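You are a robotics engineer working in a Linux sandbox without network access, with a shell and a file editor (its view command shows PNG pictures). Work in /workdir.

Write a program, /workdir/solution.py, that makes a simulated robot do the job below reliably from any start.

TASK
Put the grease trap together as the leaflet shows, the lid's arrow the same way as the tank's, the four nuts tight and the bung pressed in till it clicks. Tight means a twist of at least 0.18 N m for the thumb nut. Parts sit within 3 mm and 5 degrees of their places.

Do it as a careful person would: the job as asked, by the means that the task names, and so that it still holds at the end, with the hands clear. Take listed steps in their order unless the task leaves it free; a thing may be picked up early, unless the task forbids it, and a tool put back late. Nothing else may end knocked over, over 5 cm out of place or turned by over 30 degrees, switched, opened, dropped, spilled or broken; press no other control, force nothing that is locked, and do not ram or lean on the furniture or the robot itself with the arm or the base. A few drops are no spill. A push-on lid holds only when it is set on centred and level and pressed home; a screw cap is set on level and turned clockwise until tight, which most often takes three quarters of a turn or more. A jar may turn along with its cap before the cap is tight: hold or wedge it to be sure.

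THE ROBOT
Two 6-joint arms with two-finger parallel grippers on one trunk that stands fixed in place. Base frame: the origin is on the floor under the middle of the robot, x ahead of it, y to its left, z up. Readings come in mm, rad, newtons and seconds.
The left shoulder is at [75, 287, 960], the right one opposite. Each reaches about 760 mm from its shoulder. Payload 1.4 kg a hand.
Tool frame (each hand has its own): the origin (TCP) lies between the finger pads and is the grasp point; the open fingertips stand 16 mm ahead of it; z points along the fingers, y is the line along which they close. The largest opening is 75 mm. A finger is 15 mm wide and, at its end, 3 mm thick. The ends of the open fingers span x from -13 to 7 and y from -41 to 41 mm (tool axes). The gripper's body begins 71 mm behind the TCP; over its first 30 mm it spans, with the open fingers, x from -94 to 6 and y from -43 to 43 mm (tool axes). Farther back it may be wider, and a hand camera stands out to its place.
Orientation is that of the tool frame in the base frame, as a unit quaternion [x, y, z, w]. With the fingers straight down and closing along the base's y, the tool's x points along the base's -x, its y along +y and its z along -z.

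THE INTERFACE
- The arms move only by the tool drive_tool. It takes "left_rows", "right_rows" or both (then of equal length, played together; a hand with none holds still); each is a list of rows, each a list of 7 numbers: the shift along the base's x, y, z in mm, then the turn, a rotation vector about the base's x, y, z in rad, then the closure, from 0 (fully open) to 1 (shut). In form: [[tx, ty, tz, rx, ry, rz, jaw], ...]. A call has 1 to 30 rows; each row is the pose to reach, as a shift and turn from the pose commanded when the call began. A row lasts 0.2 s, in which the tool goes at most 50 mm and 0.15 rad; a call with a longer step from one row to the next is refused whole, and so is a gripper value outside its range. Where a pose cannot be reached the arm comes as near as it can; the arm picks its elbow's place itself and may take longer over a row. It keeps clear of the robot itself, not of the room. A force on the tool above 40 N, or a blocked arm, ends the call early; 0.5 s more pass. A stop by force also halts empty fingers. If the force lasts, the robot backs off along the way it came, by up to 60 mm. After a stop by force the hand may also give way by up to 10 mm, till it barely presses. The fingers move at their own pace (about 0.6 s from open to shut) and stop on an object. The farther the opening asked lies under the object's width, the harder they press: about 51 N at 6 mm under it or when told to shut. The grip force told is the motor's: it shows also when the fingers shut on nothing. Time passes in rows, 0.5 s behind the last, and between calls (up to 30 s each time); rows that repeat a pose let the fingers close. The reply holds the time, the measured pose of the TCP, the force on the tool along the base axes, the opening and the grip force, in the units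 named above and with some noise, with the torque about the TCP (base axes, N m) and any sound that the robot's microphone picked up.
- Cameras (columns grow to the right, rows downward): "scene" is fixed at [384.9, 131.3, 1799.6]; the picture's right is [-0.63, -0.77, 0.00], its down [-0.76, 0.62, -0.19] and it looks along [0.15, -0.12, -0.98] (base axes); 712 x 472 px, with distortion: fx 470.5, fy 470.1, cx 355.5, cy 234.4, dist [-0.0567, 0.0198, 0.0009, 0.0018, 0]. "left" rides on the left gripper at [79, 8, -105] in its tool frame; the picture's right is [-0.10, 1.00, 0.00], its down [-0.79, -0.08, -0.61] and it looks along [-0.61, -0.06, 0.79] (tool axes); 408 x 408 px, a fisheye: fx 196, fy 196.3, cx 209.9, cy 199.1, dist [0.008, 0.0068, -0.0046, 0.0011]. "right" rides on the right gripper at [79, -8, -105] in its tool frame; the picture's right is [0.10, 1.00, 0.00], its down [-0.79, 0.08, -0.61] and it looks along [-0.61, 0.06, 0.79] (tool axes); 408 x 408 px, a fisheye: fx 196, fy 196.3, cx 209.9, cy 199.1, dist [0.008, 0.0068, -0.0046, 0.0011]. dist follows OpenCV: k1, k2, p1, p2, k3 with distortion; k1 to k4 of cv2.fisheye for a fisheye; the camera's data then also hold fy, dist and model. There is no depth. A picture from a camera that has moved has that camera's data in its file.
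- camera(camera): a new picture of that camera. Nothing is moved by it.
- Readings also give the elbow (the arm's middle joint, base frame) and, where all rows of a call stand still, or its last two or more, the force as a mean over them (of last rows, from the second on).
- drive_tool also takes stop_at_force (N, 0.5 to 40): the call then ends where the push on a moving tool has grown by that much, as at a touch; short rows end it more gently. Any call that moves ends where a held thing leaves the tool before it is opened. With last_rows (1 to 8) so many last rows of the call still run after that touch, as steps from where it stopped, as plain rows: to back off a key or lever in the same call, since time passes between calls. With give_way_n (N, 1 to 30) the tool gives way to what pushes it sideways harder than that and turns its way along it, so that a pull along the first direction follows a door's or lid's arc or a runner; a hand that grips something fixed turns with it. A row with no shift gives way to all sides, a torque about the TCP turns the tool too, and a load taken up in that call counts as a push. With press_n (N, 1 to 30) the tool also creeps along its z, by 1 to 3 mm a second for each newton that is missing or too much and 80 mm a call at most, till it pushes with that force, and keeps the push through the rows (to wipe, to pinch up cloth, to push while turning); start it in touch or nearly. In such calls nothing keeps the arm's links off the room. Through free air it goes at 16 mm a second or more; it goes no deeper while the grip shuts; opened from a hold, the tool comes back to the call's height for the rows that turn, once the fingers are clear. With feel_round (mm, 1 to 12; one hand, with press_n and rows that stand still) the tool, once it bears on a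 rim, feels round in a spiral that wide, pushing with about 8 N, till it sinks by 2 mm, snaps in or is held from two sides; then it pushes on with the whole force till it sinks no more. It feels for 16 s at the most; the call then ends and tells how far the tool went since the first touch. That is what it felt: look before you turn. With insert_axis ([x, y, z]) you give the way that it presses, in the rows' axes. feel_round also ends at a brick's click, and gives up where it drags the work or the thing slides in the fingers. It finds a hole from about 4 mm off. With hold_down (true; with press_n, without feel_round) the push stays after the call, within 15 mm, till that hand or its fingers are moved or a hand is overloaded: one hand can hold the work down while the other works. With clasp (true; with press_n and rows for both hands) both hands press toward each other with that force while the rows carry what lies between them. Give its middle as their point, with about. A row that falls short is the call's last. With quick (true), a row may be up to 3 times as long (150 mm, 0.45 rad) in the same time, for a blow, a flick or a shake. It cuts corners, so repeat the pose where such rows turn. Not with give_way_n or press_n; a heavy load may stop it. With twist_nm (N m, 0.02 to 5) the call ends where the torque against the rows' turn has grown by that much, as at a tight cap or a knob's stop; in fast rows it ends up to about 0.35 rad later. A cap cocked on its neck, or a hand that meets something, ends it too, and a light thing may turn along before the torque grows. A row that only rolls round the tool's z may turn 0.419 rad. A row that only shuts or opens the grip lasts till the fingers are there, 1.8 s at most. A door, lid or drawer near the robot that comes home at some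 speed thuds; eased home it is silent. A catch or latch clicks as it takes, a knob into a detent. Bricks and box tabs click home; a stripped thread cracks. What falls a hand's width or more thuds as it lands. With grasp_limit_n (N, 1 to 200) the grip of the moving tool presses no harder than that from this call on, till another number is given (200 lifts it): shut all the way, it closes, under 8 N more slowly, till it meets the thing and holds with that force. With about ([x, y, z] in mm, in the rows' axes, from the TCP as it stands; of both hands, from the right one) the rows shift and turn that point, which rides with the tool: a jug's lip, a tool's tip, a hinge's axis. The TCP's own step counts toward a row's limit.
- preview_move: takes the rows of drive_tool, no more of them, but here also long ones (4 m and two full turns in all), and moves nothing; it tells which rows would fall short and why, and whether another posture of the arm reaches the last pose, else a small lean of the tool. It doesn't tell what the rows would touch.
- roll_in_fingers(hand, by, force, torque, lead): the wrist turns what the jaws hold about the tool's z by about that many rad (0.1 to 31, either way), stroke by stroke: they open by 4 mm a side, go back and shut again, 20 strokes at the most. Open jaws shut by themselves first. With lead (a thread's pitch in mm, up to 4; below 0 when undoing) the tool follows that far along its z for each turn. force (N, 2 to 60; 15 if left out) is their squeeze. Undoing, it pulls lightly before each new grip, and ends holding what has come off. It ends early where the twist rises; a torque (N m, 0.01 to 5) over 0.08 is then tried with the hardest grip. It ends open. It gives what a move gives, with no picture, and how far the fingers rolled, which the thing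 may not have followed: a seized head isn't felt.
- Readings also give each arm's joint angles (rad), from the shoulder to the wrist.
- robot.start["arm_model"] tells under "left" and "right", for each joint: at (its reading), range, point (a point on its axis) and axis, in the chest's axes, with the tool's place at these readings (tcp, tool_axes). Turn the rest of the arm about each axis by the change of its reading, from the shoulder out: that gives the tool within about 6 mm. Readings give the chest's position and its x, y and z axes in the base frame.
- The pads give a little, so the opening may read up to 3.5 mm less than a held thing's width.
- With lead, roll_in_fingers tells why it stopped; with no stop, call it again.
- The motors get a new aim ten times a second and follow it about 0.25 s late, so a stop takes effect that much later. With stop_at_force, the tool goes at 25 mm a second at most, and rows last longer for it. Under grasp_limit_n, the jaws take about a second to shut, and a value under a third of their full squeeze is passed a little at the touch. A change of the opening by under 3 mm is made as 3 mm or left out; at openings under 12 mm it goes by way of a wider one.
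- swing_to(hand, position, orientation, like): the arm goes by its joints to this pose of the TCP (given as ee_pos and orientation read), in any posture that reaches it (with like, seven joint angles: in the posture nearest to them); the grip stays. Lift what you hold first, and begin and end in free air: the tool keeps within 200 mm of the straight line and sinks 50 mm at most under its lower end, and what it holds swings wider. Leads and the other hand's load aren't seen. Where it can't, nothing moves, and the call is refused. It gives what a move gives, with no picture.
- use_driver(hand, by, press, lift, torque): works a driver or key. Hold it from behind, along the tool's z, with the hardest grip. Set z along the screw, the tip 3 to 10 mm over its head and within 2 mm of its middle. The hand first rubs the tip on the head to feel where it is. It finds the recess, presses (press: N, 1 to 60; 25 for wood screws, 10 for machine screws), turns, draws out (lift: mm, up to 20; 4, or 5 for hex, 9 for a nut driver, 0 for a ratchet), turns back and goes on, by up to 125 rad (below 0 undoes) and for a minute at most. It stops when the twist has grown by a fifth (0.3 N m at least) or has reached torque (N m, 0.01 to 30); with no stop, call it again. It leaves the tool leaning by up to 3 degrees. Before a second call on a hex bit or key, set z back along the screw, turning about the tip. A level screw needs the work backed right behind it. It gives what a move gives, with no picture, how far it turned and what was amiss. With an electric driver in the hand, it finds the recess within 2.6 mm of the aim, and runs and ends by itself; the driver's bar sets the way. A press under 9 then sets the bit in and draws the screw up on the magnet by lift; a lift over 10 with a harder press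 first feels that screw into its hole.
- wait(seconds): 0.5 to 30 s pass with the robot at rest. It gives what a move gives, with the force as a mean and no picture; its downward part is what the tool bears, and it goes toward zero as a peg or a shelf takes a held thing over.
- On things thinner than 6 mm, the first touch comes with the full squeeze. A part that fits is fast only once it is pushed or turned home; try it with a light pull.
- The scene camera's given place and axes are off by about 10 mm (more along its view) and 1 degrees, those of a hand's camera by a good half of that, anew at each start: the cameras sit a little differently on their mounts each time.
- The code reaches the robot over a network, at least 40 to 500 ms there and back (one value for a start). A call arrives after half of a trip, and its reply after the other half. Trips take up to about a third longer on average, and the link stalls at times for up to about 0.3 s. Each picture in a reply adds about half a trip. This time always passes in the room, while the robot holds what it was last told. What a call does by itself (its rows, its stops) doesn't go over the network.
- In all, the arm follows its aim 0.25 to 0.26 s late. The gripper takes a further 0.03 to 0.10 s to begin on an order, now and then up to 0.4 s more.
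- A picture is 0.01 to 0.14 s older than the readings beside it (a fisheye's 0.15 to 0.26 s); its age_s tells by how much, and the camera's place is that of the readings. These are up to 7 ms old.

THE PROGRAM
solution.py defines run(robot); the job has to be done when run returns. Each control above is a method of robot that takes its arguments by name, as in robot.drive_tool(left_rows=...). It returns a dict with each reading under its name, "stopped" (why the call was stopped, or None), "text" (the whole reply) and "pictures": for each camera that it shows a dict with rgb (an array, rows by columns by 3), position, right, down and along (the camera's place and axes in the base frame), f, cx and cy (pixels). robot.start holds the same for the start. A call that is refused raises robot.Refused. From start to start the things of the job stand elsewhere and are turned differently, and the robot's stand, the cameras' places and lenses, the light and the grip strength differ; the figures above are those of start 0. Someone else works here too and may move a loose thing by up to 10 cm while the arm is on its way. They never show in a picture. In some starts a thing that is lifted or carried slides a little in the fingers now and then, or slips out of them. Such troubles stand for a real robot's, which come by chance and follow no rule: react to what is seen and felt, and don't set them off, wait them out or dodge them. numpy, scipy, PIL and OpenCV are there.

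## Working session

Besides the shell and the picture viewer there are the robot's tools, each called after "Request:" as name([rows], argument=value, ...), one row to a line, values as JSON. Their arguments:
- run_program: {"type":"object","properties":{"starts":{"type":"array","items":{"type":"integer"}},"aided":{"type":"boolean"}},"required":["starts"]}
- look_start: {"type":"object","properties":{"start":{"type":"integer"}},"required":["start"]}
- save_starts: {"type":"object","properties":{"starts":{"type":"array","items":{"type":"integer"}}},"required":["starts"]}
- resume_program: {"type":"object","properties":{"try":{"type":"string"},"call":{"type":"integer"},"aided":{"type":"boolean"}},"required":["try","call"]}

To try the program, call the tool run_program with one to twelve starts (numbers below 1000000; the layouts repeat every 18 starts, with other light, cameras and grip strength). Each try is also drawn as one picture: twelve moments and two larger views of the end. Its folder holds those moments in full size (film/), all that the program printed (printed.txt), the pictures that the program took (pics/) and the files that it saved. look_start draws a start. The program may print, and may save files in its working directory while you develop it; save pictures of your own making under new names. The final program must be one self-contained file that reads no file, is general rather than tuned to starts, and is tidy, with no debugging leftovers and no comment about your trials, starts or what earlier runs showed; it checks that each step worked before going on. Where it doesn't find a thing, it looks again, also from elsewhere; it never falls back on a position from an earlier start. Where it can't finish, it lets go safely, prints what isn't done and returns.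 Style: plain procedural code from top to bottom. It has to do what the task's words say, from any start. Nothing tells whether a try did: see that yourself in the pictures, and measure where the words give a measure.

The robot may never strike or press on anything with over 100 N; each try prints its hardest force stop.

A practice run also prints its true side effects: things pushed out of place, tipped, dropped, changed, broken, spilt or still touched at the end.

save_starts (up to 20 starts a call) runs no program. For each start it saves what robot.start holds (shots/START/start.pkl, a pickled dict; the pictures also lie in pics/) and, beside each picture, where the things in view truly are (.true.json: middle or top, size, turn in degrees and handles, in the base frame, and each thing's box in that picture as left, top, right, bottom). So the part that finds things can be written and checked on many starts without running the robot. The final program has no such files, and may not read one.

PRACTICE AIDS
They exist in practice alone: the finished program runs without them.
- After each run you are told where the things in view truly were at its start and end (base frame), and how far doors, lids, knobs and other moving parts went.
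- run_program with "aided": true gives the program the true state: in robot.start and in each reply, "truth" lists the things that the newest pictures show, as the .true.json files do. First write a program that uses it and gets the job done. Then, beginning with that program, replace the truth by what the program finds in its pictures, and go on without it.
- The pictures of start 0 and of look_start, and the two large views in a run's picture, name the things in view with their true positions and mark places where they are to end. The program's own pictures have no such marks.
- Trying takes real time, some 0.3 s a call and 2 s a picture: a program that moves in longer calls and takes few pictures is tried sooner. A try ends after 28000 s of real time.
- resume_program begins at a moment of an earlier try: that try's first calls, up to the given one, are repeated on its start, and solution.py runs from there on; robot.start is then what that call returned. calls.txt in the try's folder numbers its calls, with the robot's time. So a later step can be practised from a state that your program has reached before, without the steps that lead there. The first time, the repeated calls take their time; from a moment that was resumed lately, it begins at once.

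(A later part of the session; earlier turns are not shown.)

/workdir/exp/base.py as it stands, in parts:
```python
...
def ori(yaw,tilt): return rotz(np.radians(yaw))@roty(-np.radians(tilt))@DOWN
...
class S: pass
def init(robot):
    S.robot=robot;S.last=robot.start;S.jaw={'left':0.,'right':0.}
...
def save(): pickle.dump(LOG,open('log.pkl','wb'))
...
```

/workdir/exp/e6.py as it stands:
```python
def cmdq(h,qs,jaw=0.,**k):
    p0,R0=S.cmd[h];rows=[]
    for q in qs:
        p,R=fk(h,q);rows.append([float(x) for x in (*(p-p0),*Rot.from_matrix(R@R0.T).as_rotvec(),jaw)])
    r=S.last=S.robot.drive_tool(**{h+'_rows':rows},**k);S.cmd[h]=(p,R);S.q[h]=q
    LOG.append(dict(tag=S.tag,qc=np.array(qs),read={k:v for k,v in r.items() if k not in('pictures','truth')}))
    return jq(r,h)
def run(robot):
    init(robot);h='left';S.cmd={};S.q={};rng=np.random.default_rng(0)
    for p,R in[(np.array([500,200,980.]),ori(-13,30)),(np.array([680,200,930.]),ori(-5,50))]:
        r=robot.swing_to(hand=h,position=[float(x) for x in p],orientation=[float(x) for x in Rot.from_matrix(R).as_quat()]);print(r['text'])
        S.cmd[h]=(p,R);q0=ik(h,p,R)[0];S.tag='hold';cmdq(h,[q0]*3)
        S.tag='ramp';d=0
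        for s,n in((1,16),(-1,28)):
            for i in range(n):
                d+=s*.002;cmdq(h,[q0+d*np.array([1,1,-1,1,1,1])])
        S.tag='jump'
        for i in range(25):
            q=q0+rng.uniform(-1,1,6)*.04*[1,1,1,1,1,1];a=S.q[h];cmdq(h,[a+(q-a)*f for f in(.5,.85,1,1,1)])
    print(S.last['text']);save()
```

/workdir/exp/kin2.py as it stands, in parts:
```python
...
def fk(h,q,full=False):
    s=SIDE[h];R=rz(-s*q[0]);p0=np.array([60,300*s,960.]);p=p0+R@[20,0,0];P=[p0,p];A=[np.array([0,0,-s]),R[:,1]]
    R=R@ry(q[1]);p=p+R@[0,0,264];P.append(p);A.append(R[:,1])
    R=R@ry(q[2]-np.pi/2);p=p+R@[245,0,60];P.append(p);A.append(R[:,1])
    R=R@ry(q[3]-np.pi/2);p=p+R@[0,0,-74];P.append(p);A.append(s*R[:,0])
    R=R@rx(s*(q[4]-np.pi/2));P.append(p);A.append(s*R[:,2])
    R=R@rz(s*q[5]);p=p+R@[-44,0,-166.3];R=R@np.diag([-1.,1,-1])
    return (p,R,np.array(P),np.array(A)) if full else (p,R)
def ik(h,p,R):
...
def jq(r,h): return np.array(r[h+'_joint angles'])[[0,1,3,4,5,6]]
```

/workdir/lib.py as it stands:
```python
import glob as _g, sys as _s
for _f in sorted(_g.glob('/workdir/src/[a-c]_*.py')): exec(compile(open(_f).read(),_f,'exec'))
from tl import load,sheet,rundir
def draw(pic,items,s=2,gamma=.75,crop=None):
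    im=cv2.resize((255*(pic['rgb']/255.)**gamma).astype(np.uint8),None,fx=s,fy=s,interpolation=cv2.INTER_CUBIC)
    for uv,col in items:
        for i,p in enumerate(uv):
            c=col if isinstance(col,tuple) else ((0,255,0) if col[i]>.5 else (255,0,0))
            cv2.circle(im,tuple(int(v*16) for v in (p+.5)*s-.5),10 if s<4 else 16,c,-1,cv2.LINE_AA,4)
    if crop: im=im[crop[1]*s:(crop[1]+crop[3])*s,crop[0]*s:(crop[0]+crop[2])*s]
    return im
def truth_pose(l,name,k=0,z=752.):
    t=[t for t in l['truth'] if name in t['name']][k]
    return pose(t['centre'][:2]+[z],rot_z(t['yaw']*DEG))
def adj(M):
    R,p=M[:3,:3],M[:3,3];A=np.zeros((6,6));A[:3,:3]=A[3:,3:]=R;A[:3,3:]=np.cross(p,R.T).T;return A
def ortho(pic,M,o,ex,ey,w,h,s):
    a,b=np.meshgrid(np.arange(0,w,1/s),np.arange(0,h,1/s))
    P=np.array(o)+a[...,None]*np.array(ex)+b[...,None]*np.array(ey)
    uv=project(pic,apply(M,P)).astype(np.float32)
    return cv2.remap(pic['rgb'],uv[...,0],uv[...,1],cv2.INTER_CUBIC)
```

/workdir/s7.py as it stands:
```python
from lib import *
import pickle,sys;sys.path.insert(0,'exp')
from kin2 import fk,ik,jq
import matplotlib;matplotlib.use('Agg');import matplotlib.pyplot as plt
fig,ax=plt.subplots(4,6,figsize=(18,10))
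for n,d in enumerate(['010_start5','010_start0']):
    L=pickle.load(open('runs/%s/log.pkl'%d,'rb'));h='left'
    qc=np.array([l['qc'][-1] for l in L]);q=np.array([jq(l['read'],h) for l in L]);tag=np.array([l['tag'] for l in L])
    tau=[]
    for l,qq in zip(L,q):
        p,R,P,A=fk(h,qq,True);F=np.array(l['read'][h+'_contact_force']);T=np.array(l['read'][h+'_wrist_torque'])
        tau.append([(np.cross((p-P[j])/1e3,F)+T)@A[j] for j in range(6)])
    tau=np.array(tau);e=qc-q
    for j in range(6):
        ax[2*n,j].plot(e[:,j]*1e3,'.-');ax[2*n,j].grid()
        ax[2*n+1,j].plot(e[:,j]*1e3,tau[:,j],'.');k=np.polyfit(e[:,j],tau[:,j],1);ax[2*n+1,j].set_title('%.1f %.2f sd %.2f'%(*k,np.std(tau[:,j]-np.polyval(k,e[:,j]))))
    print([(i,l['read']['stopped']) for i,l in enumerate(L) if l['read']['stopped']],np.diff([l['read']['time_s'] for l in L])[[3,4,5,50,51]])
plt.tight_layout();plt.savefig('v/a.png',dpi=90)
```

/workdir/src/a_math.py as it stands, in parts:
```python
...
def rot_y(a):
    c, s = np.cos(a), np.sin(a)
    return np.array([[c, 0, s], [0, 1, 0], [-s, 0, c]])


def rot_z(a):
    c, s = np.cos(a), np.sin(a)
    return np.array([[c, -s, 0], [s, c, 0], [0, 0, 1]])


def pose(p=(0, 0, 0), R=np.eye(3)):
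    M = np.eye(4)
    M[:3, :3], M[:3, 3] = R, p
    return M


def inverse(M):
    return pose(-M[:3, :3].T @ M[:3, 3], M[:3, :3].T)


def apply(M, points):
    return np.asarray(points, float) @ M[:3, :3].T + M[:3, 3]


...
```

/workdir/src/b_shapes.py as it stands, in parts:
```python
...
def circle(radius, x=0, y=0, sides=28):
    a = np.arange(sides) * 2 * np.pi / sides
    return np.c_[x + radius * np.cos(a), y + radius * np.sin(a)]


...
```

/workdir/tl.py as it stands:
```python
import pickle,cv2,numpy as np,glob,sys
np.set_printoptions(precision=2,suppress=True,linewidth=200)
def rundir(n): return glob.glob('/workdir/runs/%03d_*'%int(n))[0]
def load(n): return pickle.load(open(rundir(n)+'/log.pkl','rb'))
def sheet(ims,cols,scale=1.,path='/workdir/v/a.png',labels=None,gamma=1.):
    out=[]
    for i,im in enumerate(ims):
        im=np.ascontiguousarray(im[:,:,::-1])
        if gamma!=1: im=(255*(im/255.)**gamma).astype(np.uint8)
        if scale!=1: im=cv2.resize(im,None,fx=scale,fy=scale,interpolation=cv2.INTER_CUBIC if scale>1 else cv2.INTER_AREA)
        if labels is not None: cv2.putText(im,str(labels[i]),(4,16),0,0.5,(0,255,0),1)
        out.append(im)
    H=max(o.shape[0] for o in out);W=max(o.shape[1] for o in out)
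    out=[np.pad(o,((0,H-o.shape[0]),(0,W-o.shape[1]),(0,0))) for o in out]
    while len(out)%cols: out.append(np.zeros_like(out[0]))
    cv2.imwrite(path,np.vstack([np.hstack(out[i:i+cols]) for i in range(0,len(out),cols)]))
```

View /workdir/v/a.png

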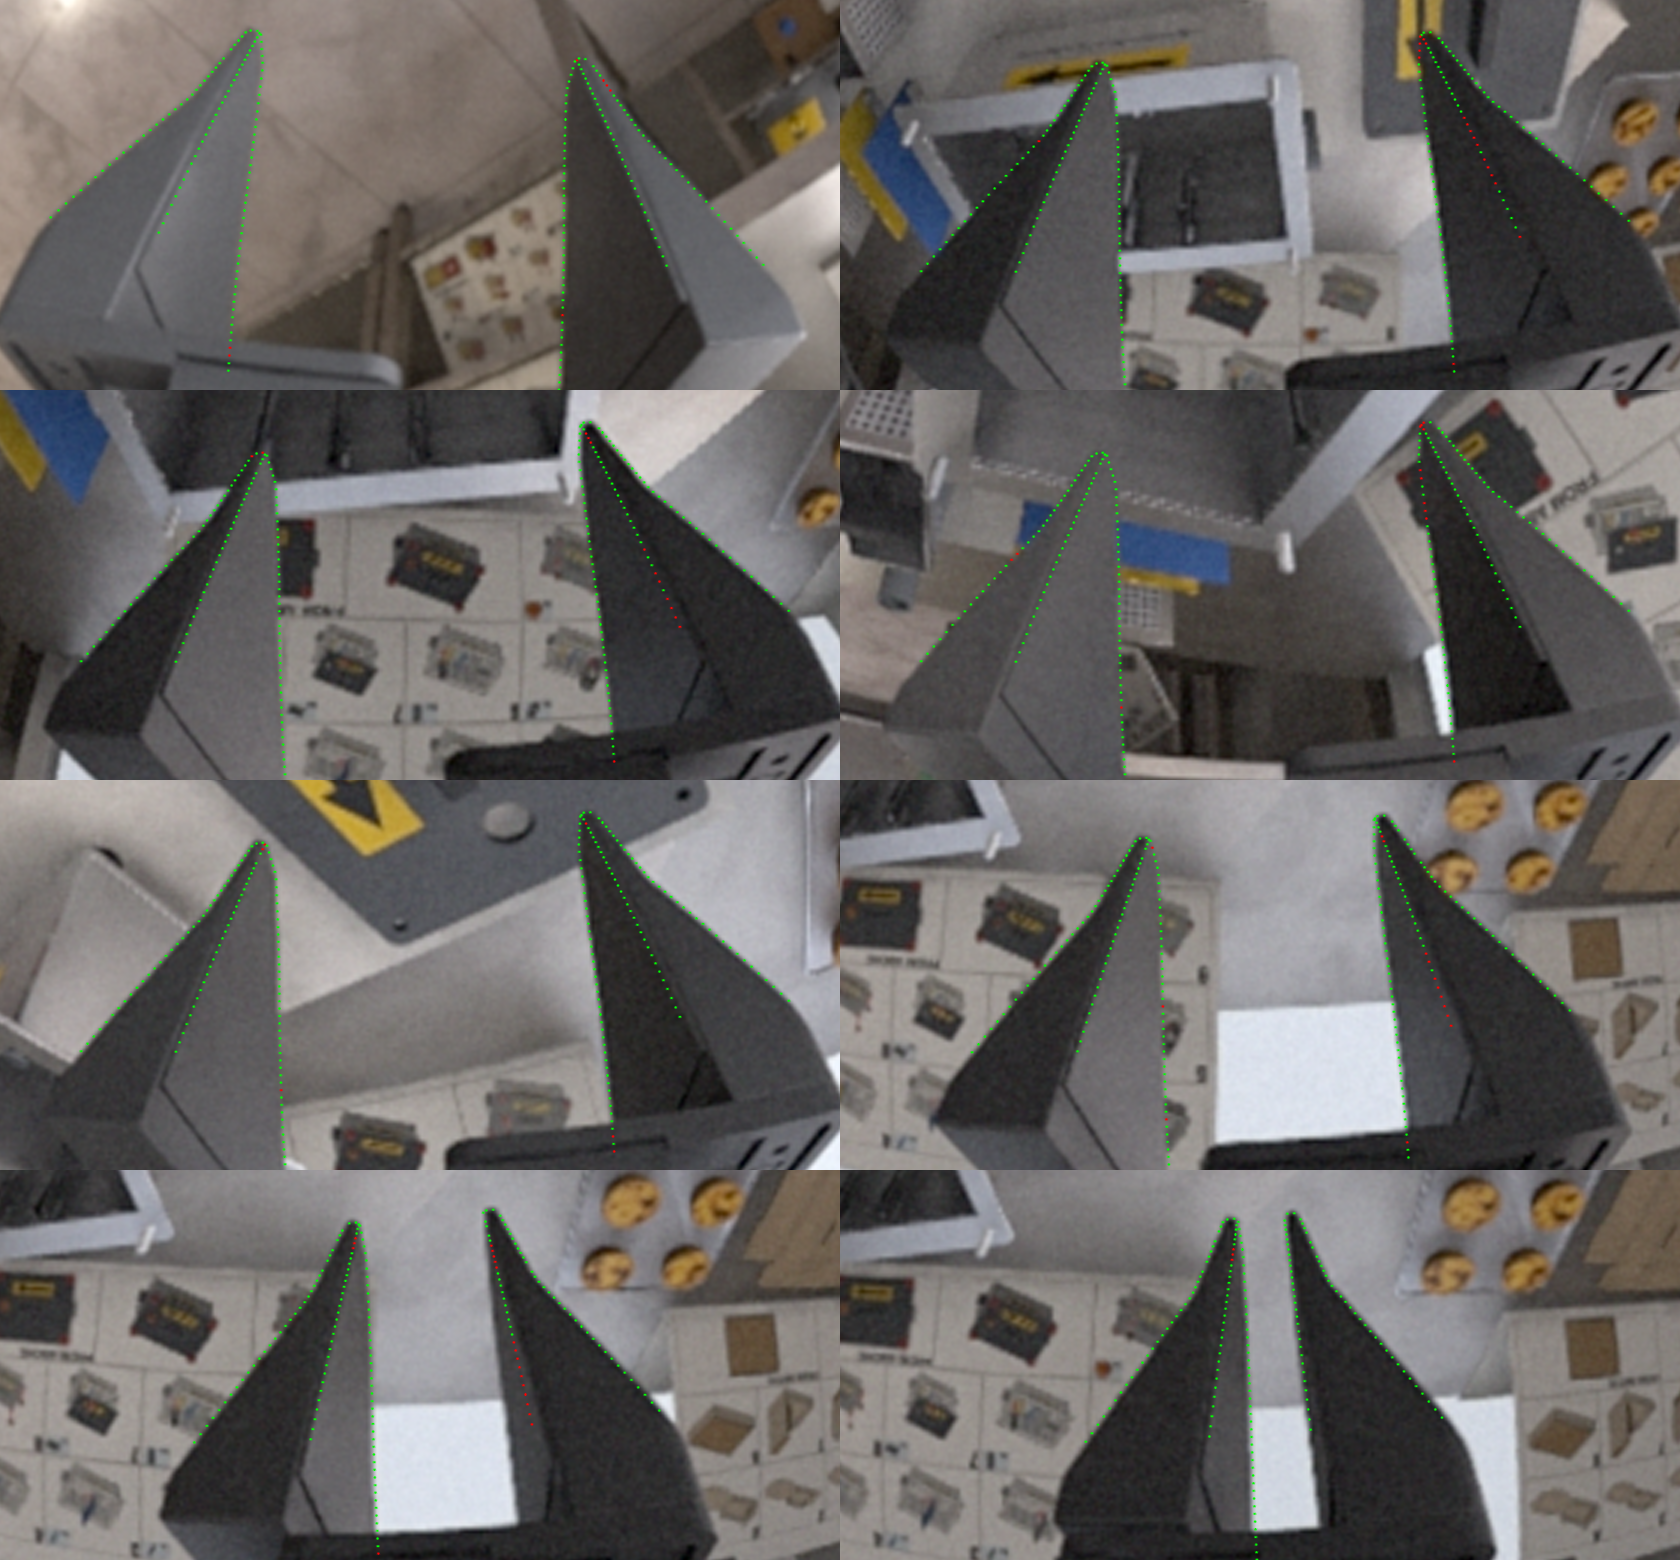

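```bash
cd /workdir; cat >> tl.py <<'E'
def plot(series,title='',w=300,h=220,line=True):
    im=np.full((h,w,3),255,np.uint8);xs=np.concatenate([np.asarray(s[0],float) for s in series]);ys=np.concatenate([np.asarray(s[1],float) for s in series])
    x0,x1,y0,y1=xs.min(),xs.max()+1e-9,ys.min(),ys.max()+1e-9
    X=lambda x:(36+(np.asarray(x)-x0)/(x1-x0)*(w-42));Y=lambda y:(h-16-(np.asarray(y)-y0)/(y1-y0)*(h-32))
    def ticks(a,b):
        s=10**np.floor(np.log10((b-a)/3));s*=1 if (b-a)/s<7 else 2 if (b-a)/s<14 else 5
        return np.arange(np.ceil(a/s)*s,b,s)
    for t in ticks(y0,y1): cv2.line(im,(36,int(Y(t))),(w,int(Y(t))),(220,220,220));cv2.putText(im,'%g'%round(t,4),(0,int(Y(t))+4),0,.35,(0,0,0))
    for t in ticks(x0,x1): cv2.line(im,(int(X(t)),14),(int(X(t)),h-14),(220,220,220));cv2.putText(im,'%g'%round(t,4),(int(X(t))-8,h-3),0,.35,(0,0,0))
    for s,c in zip(series,[(0,0,255),(255,0,0),(0,150,0),(200,0,200),(0,170,170),(0,0,0)]*3):
        P=np.c_[X(s[0]),Y(s[1])].astype(int)
        if line: cv2.polylines(im,[P],False,c,1,cv2.LINE_AA)
        for p in P: cv2.circle(im,tuple(map(int,p)),1,c,-1)
    cv2.putText(im,title,(40,11),0,.4,(0,0,0));return im
E
python3 - <<'E'
s=open('/workdir/s7.py').read()
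s=s.replace("import matplotlib;matplotlib.use('Agg');import matplotlib.pyplot as plt","from tl import plot").replace("fig,ax=plt.subplots(4,6,figsize=(18,10))","ax={}")
s=s.replace("ax[2*n,j].plot(e[:,j]*1e3,'.-');ax[2*n,j].grid()","ax[2*n,j]=plot([(np.arange(len(e)),e[:,j]*1e3)])")
s=s.replace("ax[2*n+1,j].plot(e[:,j]*1e3,tau[:,j],'.');k=np.polyfit(e[:,j],tau[:,j],1);ax[2*n+1,j].set_title('%.1f %.2f sd %.2f'%(*k,np.std(tau[:,j]-np.polyval(k,e[:,j]))))","k=np.polyfit(e[:,j],tau[:,j],1);ax[2*n+1,j]=plot([(e[:,j]*1e3,tau[:,j])],'%.1f %.2f sd %.2f'%(*k,np.std(tau[:,j]-np.polyval(k,e[:,j]))),line=False)")
s=s.replace("plt.tight_layout();plt.savefig('v/a.png',dpi=90)","sheet([ax[k] for k in sorted(ax)],6)")
open('/workdir/s7.py','w').write(s)
E
python3 s7.py
```

```text
[] [0.8 0.8 0.8 1.6 1.7]
[] [0.8 0.8 0.8 1.6 1.6]
```

View /workdir/v/a.png

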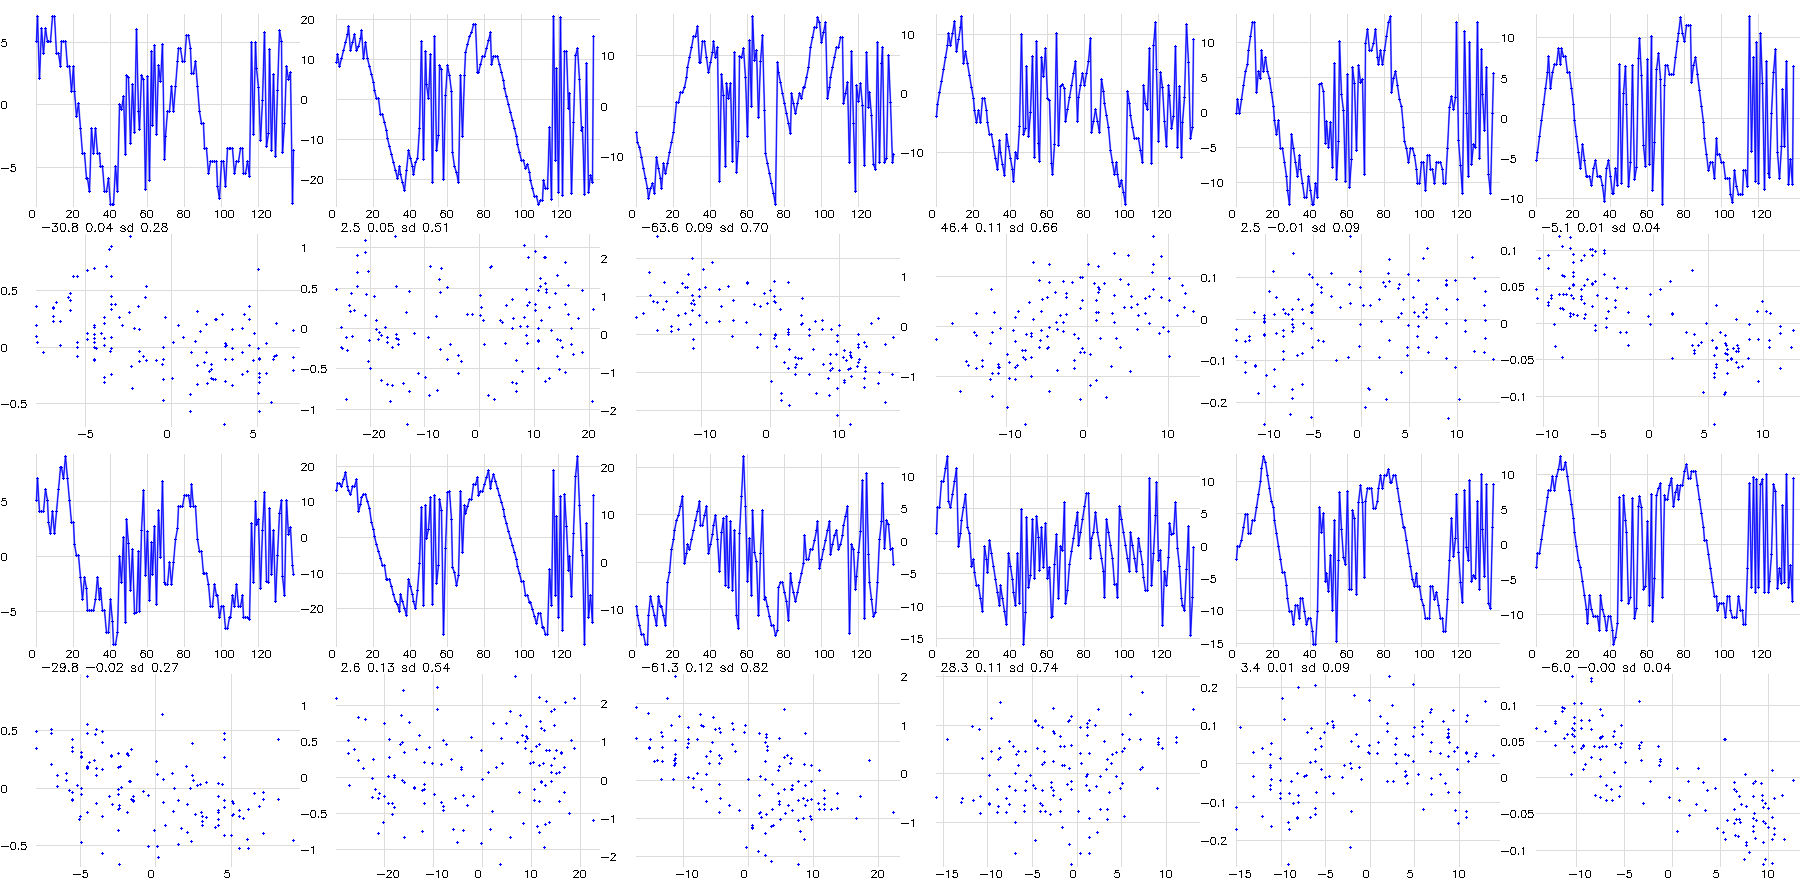

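```bash
cd /workdir; cat > s7b.py <<'E'
from lib import *
import pickle,sys;sys.path.insert(0,'exp')
from kin2 import fk,ik,jq
L=pickle.load(open('runs/010_start5/log.pkl','rb'));h='left'
for a,b in((0,45),(70,115)):
  q0=L[a]['qc'][-1];p0=fk(h,q0)[0]
  for l in L[a:b]:
    r=l['read'];print('%4d'%round((l['qc'][-1]-q0)[0]*1e3),((jq(r,h)-q0)*1e3).round().astype(int),np.array(r['left_ee_pos'])-fk(h,jq(r,h))[0],np.array(r['left_ee_pos'])-fk(h,l['qc'][-1])[0],r['left_contact_force'])
E
python3 s7b.py | awk 'NR<=30 || (NR>45 && NR<=70)'
```

```text
   0 [-5 -9  5  4  0  5] [-0.14  0.28 -0.05] [-1.9  2.8  1.8] [-2.5, 1.1, -0.9]
   2 [-5 -9  5  4  0  6] [-0.23 -0.28 -0.15] [-1.88  2.85  2.06] [-3.2, 0.9, -1.4]
   4 [ 2 -4  4  4  4  6] [-0.01  0.41  0.46] [-1.77  1.7   1.22] [-4.4, 1.7, -2.8]
   6 [ 0 -4  4  4  4  6] [-0.11 -0.57  0.66] [-1.55  2.24  1.77] [-3.5, 0.3, -0.7]
   8 [ 4 -4  4  4  4  6] [ 0.09 -0.22  0.56] [-1.62  1.49  2.03] [-3.5, 0.9, -1.3]
  10 [ 4 -4  4  4  4  6] [ 0.09 -0.22  0.56] [-1.5   2.14  2.39] [-1.9, 0.7, 0.8]
  12 [ 7 -4  4  4  5  6] [ 0.06 -0.16  0.36] [-1.68  1.69  2.54] [-2.6, 1.9, -0.5]
  14 [ 9 -4  4  4  5  6] [ 0.16 -0.09  0.56] [-1.65  1.53  3.1 ] [-1.7, 1.2, -0.3]
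  16 [11  4  0  8  5 12] [0.4  0.07 0.18] [-1.42  1.18  0.66] [-7.0, 2.0, -3.3]
  18 [11  4 -3  8  5 12] [ 0.24  0.03 -0.41] [-0.79  1.62  1.41] [-3.5, 1.4, -1.8]
  20 [13  4 -3  8  7 13] [ 0.18  0.03 -0.61] [-0.86  1.67  1.57] [-2.6, 0.4, -1.5]
  22 [ 18  10 -12  15  19  15] [-0.16 -0.51 -0.17] [-0.63  1.32  2.22] [-0.5, 0.7, -1.0]
  24 [ 20  11 -12  15  18  15] [0.08 0.53 0.06] [-0.5   1.96  2.38] [-2.4, 0.3, 0.0]
  26 [ 23  11 -12  15  21  19] [ 0.12  0.03 -0.15] [-0.56  1.11  2.53] [-0.9, 1.0, 0.5]
  28 [ 23  11 -12  15  19  19] [ 0.2   0.35 -0.14] [-0.43  1.75  2.89] [-1.4, 0.6, 0.7]
  30 [ 25  20 -19  25  24  22] [ 0.    0.01 -0.01] [-1.09  2.    1.04] [-5.1, 1.9, -2.5]
  32 [ 27  18 -19  25  24  24] [ 0.27  0.56 -0.77] [-0.95  2.24  1.49] [-2.4, 1.2, 0.1]
  30 [ 27  20 -19  25  24  24] [ 0.24  0.67 -0.11] [-1.09  1.7   0.94] [-3.3, 0.9, -0.9]
  28 [ 25  20 -19  25  23  22] [0.14 0.07 0.09] [-1.13  1.25  0.79] [-0.9, 0.1, -0.3]
  26 [ 25  20 -19  25  23  22] [ 0.24  0.47 -0.01] [-1.16  1.01  0.33] [-0.8, 1.1, -0.3]
  24 [ 21  20 -19  25  23  22] [-0.09 -0.58  0.09] [-1.2   1.06  0.08] [-1.2, 0.5, -0.1]
  22 [ 21  20 -19  25  23  22] [ 0.11 -0.48  0.29] [-1.13  0.52 -0.08] [-3.0, 1.9, -2.0]
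  20 [ 21  20 -21  25  23  22] [-0.23  0.03 -0.27] [-1.16  0.27 -0.33] [-2.1, 0.8, -1.1]
  18 [ 18  18 -19  21  19  22] [-0.02 -0.23 -0.27] [-0.49 -0.08 -0.19] [0.6, -0.3, -0.3]
  16 [ 18  20 -19  21  21  22] [-0.13 -0.45  0.49] [-0.62 -0.62 -0.64] [0.6, -0.1, 0.8]
  14 [ 18  18 -17  15  19  17] [0.43 0.08 0.02] [ 0.65 -1.07 -0.8 ] [6.0, -1.0, 1.7]
  12 [ 16  18 -16  13  19  17] [-0.11  0.15 -0.6 ] [ 0.42 -0.81 -1.96] [2.2, 0.1, 1.1]
  10 [ 16  18 -16  13  19  17] [-0.11  0.45 -0.7 ] [ 0.3  -1.16 -2.41] [-0.4, -1.0, -0.3]
   8 [ 14  18 -16  13  19  15] [-0.14 -0.11 -0.5 ] [ 0.38 -1.41 -2.57] [1.1, -1.1, 1.4]
   6 [ 13  18 -16  13  19  13] [-0.16  0.56 -0.8 ] [ 0.35 -0.86 -3.23] [0.4, -1.0, 0.2]
   0 [  2 -12   9   5 -10  -7] [-0.06 -0.05 -0.25] [-2.9 -2.5  2.3] [-3.6, 0.2, -1.3]
   2 [  2 -12   9   5 -10  -5] [-0.05 -0.26 -0.15] [-2.7  -1.81  3.1 ] [-2.6, 1.3, -0.5]
   4 [  4 -12   9   5  -5  -2] [ 0.05  0.48 -0.38] [-2.5  -0.62  3.6 ] [-4.9, 0.9, -0.3]
   6 [  4 -11   9   5  -3   0] [0.04 0.04 0.22] [-2.3   0.17  4.3 ] [-4.2, 1.0, 0.6]
   8 [  8 -11   9   5  -2   2] [0.34 0.63 0.31] [-2.19 -0.64  5.1 ] [-7.1, 1.8, -0.4]
  10 [ 8 -9  9  5 -2  2] [0.29 0.92 0.02] [-2.08  0.65  4.3 ] [-3.6, 0.2, 0.7]
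  12 [  8   5 -21  17   4   2] [ 0.16  0.04 -0.46] [1.43 1.14 6.4 ] [6.5, -1.0, 1.0]
  14 [  9   7 -21  15   7   3] [-0.21 -0.24 -0.37] [1.55 1.63 6.3 ] [-3.4, 0.6, 0.8]
  16 [ 11   7 -21  15   7   3] [-0.3   0.4  -0.17] [1.46 2.02 7.2 ] [-1.7, -0.2, 0.0]
  18 [ 14   7 -21  15  11   7] [-0.46 -0.72 -0.39] [1.29 0.5  7.69] [-0.6, 0.3, 0.3]
  20 [ 16   9 -21  19  11  10] [ 0.07 -0.1   0.14] [1.01 0.89 7.09] [-6.0, 1.7, -0.6]
  22 [ 16   9 -21  19  11  10] [-0.03 -0.7   0.34] [1.14 1.28 7.99] [-3.3, 0.6, -0.4]
  24 [ 18   9 -21  19  11  12] [ 0.1  -0.68  0.24] [1.27 0.96 8.58] [-2.3, 0.9, 0.3]
  26 [ 21   9 -21  17  12  14] [-0.26  0.08 -0.17] [1.2  0.84 9.18] [0.4, -0.4, 0.1]
  28 [ 25  19 -31  35  25  23] [ 0.21 -0.54  0.01] [0.04 0.83 5.37] [-6.4, 1.7, -0.1]
  30 [ 27  19 -31  35  25  23] [ 0.54 -0.3   0.41] [0.38 0.81 6.47] [-0.1, -0.3, 0.3]
  32 [ 28  21 -31  35  26  24] [ 0.3  -0.52  1.02] [0.22 1.09 6.56] [-1.8, 0.1, 1.0]
  30 [ 28  19 -31  35  26  24] [ 0.23 -0.51 -0.09] [-0.02  0.11  5.97] [-4.7, 1.5, 0.2]
  28 [ 28  19 -31  35  26  24] [ 0.33 -0.01  0.21] [-0.16 -0.37  5.57] [-1.1, 0.4, 0.3]
  26 [ 27  19 -28  24  25  24] [ 0.08 -0.46 -0.04] [ 0.9  -1.66  5.08] [6.7, -2.1, 1.0]
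  24 [ 25  19 -28  24  26  24] [-0.27  0.04 -0.65] [ 0.57 -0.74  3.78] [2.6, -0.3, 0.1]
  22 [ 25  19 -26  24  26  24] [ 0.02 -0.04 -0.04] [ 0.24 -1.72  2.89] [2.6, -0.1, 1.3]
  20 [ 23  19 -26  24  25  24] [-0.28 -0.31  0.07] [-0.09 -1.91  2.29] [0.1, -1.5, -0.2]
  18 [ 23  19 -26  24  25  24] [-0.18 -0.01  0.17] [-0.21 -2.6   1.69] [-1.6, -0.7, -0.2]
  16 [ 20  19 -28  26  21  21] [-0.15 -0.14 -0.11] [-0.14 -2.38  1.2 ] [3.4, -0.9, 0.5]
```

```bash
cd /workdir; python3 - <<'E'
s=open('exp/e6.py').read()
s=s[:s.index('def run')]+'''def run(robot):
    init(robot);h='left';S.cmd={};S.q={};rng=np.random.default_rng(0)
    p,R=np.array([620,200,950.]),ori(-10,42)
    r=robot.swing_to(hand=h,position=[float(x) for x in p],orientation=[float(x) for x in Rot.from_matrix(R).as_quat()])
    S.cmd[h]=(p,R);q0=ik(h,p,R)[0];S.tag='hold';cmdq(h,[q0]*3)
    for j in range(6):
        S.tag='j%d'%j
        for i in range(1,21): cmdq(h,[q0+np.eye(6)[j]*i*.003])
        S.tag='back';cmdq(h,[q0]*2)
    for n in (3,10):
        for i in range(6):
            S.tag='up';cmdq(h,[ik(h,p+[0,0,25*f]+rng.normal(size=3)*2*f,R)[0] for f in(.5,1,1)])
            S.tag='down%d'%n;cmdq(h,[ik(h,p+[0,0,25*(1-f)],R)[0] for f in np.arange(1,n+1)/n])
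    for i in range(15):
        S.tag='step';cmdq(h,[ik(h,p+[0,0,-2*(i+1)],R)[0]])
    save()
'''
open('exp/e7.py','w').write(s)
E
cat exp/base.py exp/kin2.py exp/e7.py > solution.py
```

```text
(no output)
```

Request:
run_program(starts=[5])

```text
start 5: the program ran to its end; ended at 155 s after 167 calls; force stops 0; side effects: none; picture: runs/011_start5/film.png
truly, at the start (base frame, mm): grease trap tank middle [561.0, -44.0, 818.0], turned -90.0 degrees; perforated screen middle [585.0, -334.0, 797.0], turned -90.0 degrees; arched baffle middle [585.0, -234.0, 798.0], turned -90.0 degrees; low weir middle [585.0, -284.0, 788.0], turned -90.0 degrees; crumb strainer middle [444.0, -259.0, 798.0], turned 0.0 degrees; outlet pipe middle [444.0, -369.0, 792.0], turned -90.0 degrees; trap lid middle [519.0, 218.0, 768.0], turned 0.0 degrees; thumb nut middle [414.0, 81.0, 761.0], turned -90.0 degrees; thumb nut middle [414.0, 21.0, 761.0], turned -90.0 degrees; thumb nut middle [414.0, -39.0, 761.0], turned -90.0 degrees; thumb nut middle [414.0, -99.0, 761.0], turned -90.0 degrees; inspection bung middle [414.0, -159.0, 765.0], turned -90.0 degrees; white parts board middle [519.0, -44.0, 754.0], turned -90.0 degrees
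truly, at the end (base frame, mm): grease trap tank middle [561.0, -44.0, 818.0], turned -90.0 degrees; perforated screen middle [585.0, -334.0, 797.0], turned -90.0 degrees; arched baffle middle [585.0, -234.0, 798.0], turned -90.0 degrees; low weir middle [585.0, -284.0, 788.0], turned -90.0 degrees; crumb strainer middle [444.0, -259.0, 798.0], turned 0.0 degrees; outlet pipe middle [444.0, -369.0, 792.0], turned -90.0 degrees; trap lid middle [519.0, 218.0, 768.0], turned 0.0 degrees; thumb nut middle [414.0, 81.0, 761.0], turned -90.0 degrees; thumb nut middle [414.0, 21.0, 761.0], turned -90.0 degrees; thumb nut middle [414.0, -39.0, 761.0], turned -90.0 degrees; thumb nut middle [414.0, -99.0, 761.0], turned -90.0 degrees; inspection bung middle [414.0, -159.0, 765.0], turned -90.0 degrees; tart middle [666.0, 383.0, 754.0], turned 147.0 degrees; tart middle [750.0, 383.0, 754.0], turned -99.0 degrees; baking tray middle [750.0, 424.0, 744.0], turned 90.0 degrees; tart middle [666.0, 466.0, 754.0], turned 90.0 degrees
```

```bash
cd /workdir; cat > s7b.py <<'E'
from lib import *
import pickle,sys;sys.path.insert(0,'exp')
from kin2 import fk,ik,jq
L=load(11);h='left';q0=L[0]['qc'][-1]
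for j in range(6):
    Q=np.array([jq(l['read'],h)-q0 for l in L if l['tag']=='j%d'%j])*1e3
    print(j,' '.join('%3d'%round(x) for x in Q[:,j]),'| others range',np.ptp(Q,axis=0).round())
for l in L:
    if l['tag'][:4] in('down','step'): r=l['read'];print(l['tag'],((jq(r,h)-l['qc'][-1])*1e3).round().astype(int),np.array(r['left_ee_pos'])-fk(h,l['qc'][-1])[0],r['left_contact_force'])
E
python3 s7b.py
```

```text
0  -1   1   6  10  11  17  20  22  25  29  29  32  38  38  41  46  50  50  52  59 | others range [60.  4.  9.  7.  2.  3.]
1  -7  -4  -4  -4   0   0   3  12  16  16  16  19  21  30  31  33  37  37  37  37 | others range [ 2. 44.  9. 10.  3.  2.]
2   2   2   6   6   6   9  18  18  18  22  25  27  29  30  39  44  46  50  50  55 | others range [ 2. 14. 53.  6.  3.  2.]
3   6   8   8   8  11  29  29  29  36  36  36  43  43  46  46  46  48  48  51  51 | others range [ 2.  2. 11. 45.  1.  2.]
4   1   6   6   9   8  16  16  16  23  23  30  30  39  39  37  46  46  53  53  53 | others range [ 4.  1.  7.  1. 52.  2.]
5   3   3   3  12  12  12  17  17  22  26  26  29  33  33  42  45  45  49  52  52 | others range [ 4.  1.  2.  2.  5. 49.]
down3 [  5  10 -20  16   6  10] [ 0.4 -2.1 -0.1] [-1.7, 0.5, 0.5]
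down3 [  3   9 -22  18   6  10] [ 0.7 -0.8  0.7] [3.5, 0.1, 1.0]
down3 [  3  10 -20  15   6  10] [ 0.6 -0.9  0.2] [5.3, -1.1, 1.6]
down3 [  3  10 -22  16   6  10] [ 1.  -0.9  0.8] [3.3, -0.7, 0.9]
down3 [  5  16 -22  13   6  10] [ 1.2 -2.3 -1.9] [3.4, -1.8, 0.9]
down3 [  3  12 -15   9   6   8] [ 0.6 -1.7 -2.7] [7.9, -0.8, 0.8]
down10 [  3  12 -22  16   6   8] [ 1.2 -1.  -1. ] [2.6, -0.6, 0.1]
down10 [  3   7 -22  18   6   8] [ 0.8 -1.   2.4] [1.9, 0.3, 1.9]
down10 [  3   5 -18  18   6   7] [ 0.1 -0.4  1.4] [2.2, -0.1, 0.4]
down10 [  3  12 -20  15   6   7] [ 0.8 -1.  -1. ] [3.9, -1.0, 1.3]
down10 [  3  12 -22  16   6   7] [ 0.9 -1.1 -0.3] [3.2, -0.3, 1.7]
down10 [  3  10 -29  20   6   7] [ 1.8 -1.1  2.3] [1.8, 0.5, 1.6]
step [  3  10 -15  16   6   7] [ 0.  -0.7 -1.6] [3.9, -1.6, 0.6]
step [  1  12 -21  17   6   7] [ 0.6  0.4 -0.7] [0.7, -0.4, 0.6]
step [  3   9 -21  18   6   7] [ 0.2 -0.9 -0.1] [3.0, -0.9, 0.5]
step [  3   9 -20  14   6   7] [ 1.1 -1.  -0. ] [3.9, -0.5, 1.3]
step [  3   8 -25  18   6   7] [ 1.4 -1.4  2.2] [5.9, -1.5, 1.9]
step [  3   8 -20  15   6   7] [ 0.9 -1.1  0.9] [4.8, -0.6, 2.4]
step [  1   9 -23  17   6   7] [ 1.3 -1.   1.8] [1.5, 0.1, -0.5]
step [  1   9 -21  16   6   7] [ 1.  -0.5  1. ] [-0.4, 0.9, 0.5]
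step [  3   6 -24  16   6   7] [ 1.8 -0.8  3.3] [3.7, -1.2, 1.1]
step [  3   7 -24  17   6   7] [ 1.5 -1.1  3.3] [2.1, -0.7, 0.8]
step [  1   6 -23  17   6   7] [1.5 0.1 3. ] [-2.0, 0.7, 0.5]
step [  1   5 -23  16   6   7] [ 1.8 -0.3  4.4] [4.2, -0.3, 1.7]
step [  1   4 -25  18   6   7] [ 2.  -0.7  5.1] [1.3, 0.0, 0.2]
step [  3   3 -21  15   6   7] [ 1.6 -0.7  4.1] [1.8, -0.5, 0.8]
step [  3   2 -24  18   6   7] [ 1.3 -1.2  5.1] [0.5, -0.2, 0.4]
```

```bash
cd /workdir
cat > s8.py <<'E'
from lib import *
import pickle,json,sys;sys.path.insert(0,'exp')
from kin2 import fk,ik,jq
DOWN=np.diag([-1.,1,-1]);lay={}
for s in range(18):
    t=json.load(open(glob.glob('shots/%d/pics/*scene*.true.json'%s)[0])) if 0 else None
import glob
for s in range(18):
    f=glob.glob('shots/%d/**/*scene*true.json'%s,recursive=True)[0];t=json.load(open(f))
    t=t if isinstance(t,list) else t[list(t)[0]]
    k=[x for x in t if 'tank' in x['name']][0];c=k.get('centre') or k.get('middle');W=pose(c[:2]+[752],rot_z(k['yaw']*DEG));lay[s]=W
    out=[]
    for lean in(0,6,12,18):
        M=W@pose((290,24,0),rot_y(-lean*DEG))@pose((0,-50,82),rot_z(np.pi/2)@rot_y(-45*DEG)@DOWN);out.append(round(ik('left',M[:3,3],M[:3,:3])[1]))
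    b=[apply(inverse(W),(60,y,0))[:2].round() for y in(300,-300)]
    print(s,c[:2],k['yaw'],'bases',*b,out,[(x['name'],apply(inverse(W),x['centre']).round().tolist()) for x in t if 'leaflet' in x['name']][:1])
pickle.dump(lay,open('lay.pkl','wb'))
E
python3 s8.py
```

```text
Traceback (most recent call last):
  File "/workdir/s8.py", line 11, in <module>
    k=[x for x in t if 'tank' in x['name']][0];c=k.get('centre') or k.get('middle');W=pose(c[:2]+[752],rot_z(k['yaw']*DEG));lay[s]=W
                  ^
TypeError: 'float' object is not iterable
```

```bash
cd /workdir; head -c 400 shots/0/pics/*scene*true.json; sed -i "s/t=t if isinstance(t,list) else t\[list(t)\[0\]\]/t=t if isinstance(t,list) else [v for v in t.values() if isinstance(v,list)][0]/" s8.py; python3 s8.py
```

```text
{"time_s": 0.0, "things": [{"name": "grease trap tank", "centre": [565.0, -80.0, 818.0], "size": [264.0, 172.0, 132.0], "yaw": -93.0, "tilt": 0, "foot_top_z": [752.0, 884.0], "box": [310, 142, 451, 270]}, {"name": "perforated screen", "centre": [576.0, -371.0, 797.0], "size": [3.0, 122.0, 90.0], "yaw": -93.0, "tilt": 0, "foot_top_z": [752.0, 842.0], "box": [452, 103, 495, 159]}, {"name": "arched b0 [565.0, -80.0] -93.0 bases [-353. -524.] [ 246. -493.] [714, 688, 663, 639] []
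1 [463.0, 373.0] -46.0 bases [-227. -341.] [ 204. -757.] [526, 497, 469, 442] [('grease trap leaflet', [-114.0, 306.0, 121.0])]
2 [470.0, 382.0] -41.0 bases [-256. -331.] [ 138. -784.] [550, 521, 492, 464] []
3 [480.0, 370.0] -51.0 bases [-210. -370.] [ 256. -748.] [520, 492, 465, 439] [('grease trap leaflet', [-156.0, 281.0, 121.0])]
4 [446.0, 362.0] -46.0 bases [-224. -321.] [ 208. -738.] [516, 487, 459, 431] []
5 [561.0, -44.0] -90.0 bases [-344. -501.] [ 256. -501.] [695, 669, 644, 619] []
6 [584.0, -67.0] -95.0 bases [-320. -554.] [ 278. -502.] [701, 677, 653, 630] []
7 [451.0, 395.0] -43.0 bases [-221. -336.] [ 188. -775.] [519, 490, 462, 434] []
8 [491.0, 412.0] -50.0 bases [-191. -402.] [ 268. -788.] [515, 489, 463, 439] []
9 [569.0, -61.0] -93.0 bases [-334. -527.] [ 265. -496.] [699, 674, 649, 625] []
10 [462.0, 369.0] -41.0 bases [-258. -316.] [ 136. -769.] [548, 519, 490, 461] []
11 [445.0, -15.0] -87.0 bases [-335. -368.] [ 264. -399.] [635, 607, 578, 550] []
12 [466.0, 373.0] -50.0 bases [-205. -358.] [ 255. -744.] [511, 483, 455, 429] []
13 [452.0, 374.0] -43.0 bases [-236. -321.] [ 173. -760.] [529, 499, 471, 443] []
14 [472.0, 393.0] -37.0 bases [-273. -322.] [  88. -801.] [564, 535, 506, 477] []
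15 [451.0, 365.0] -46.0 bases [-225. -326.] [ 207. -743.] [519, 490, 462, 434] []
16 [489.0, 391.0] -48.0 bases [-219. -380.] [ 226. -781.] [532, 504, 477, 451] []
17 [450.0, 365.0] -42.0 bases [-246. -309.] [ 155. -755.] [535, 506, 476, 448] []
```

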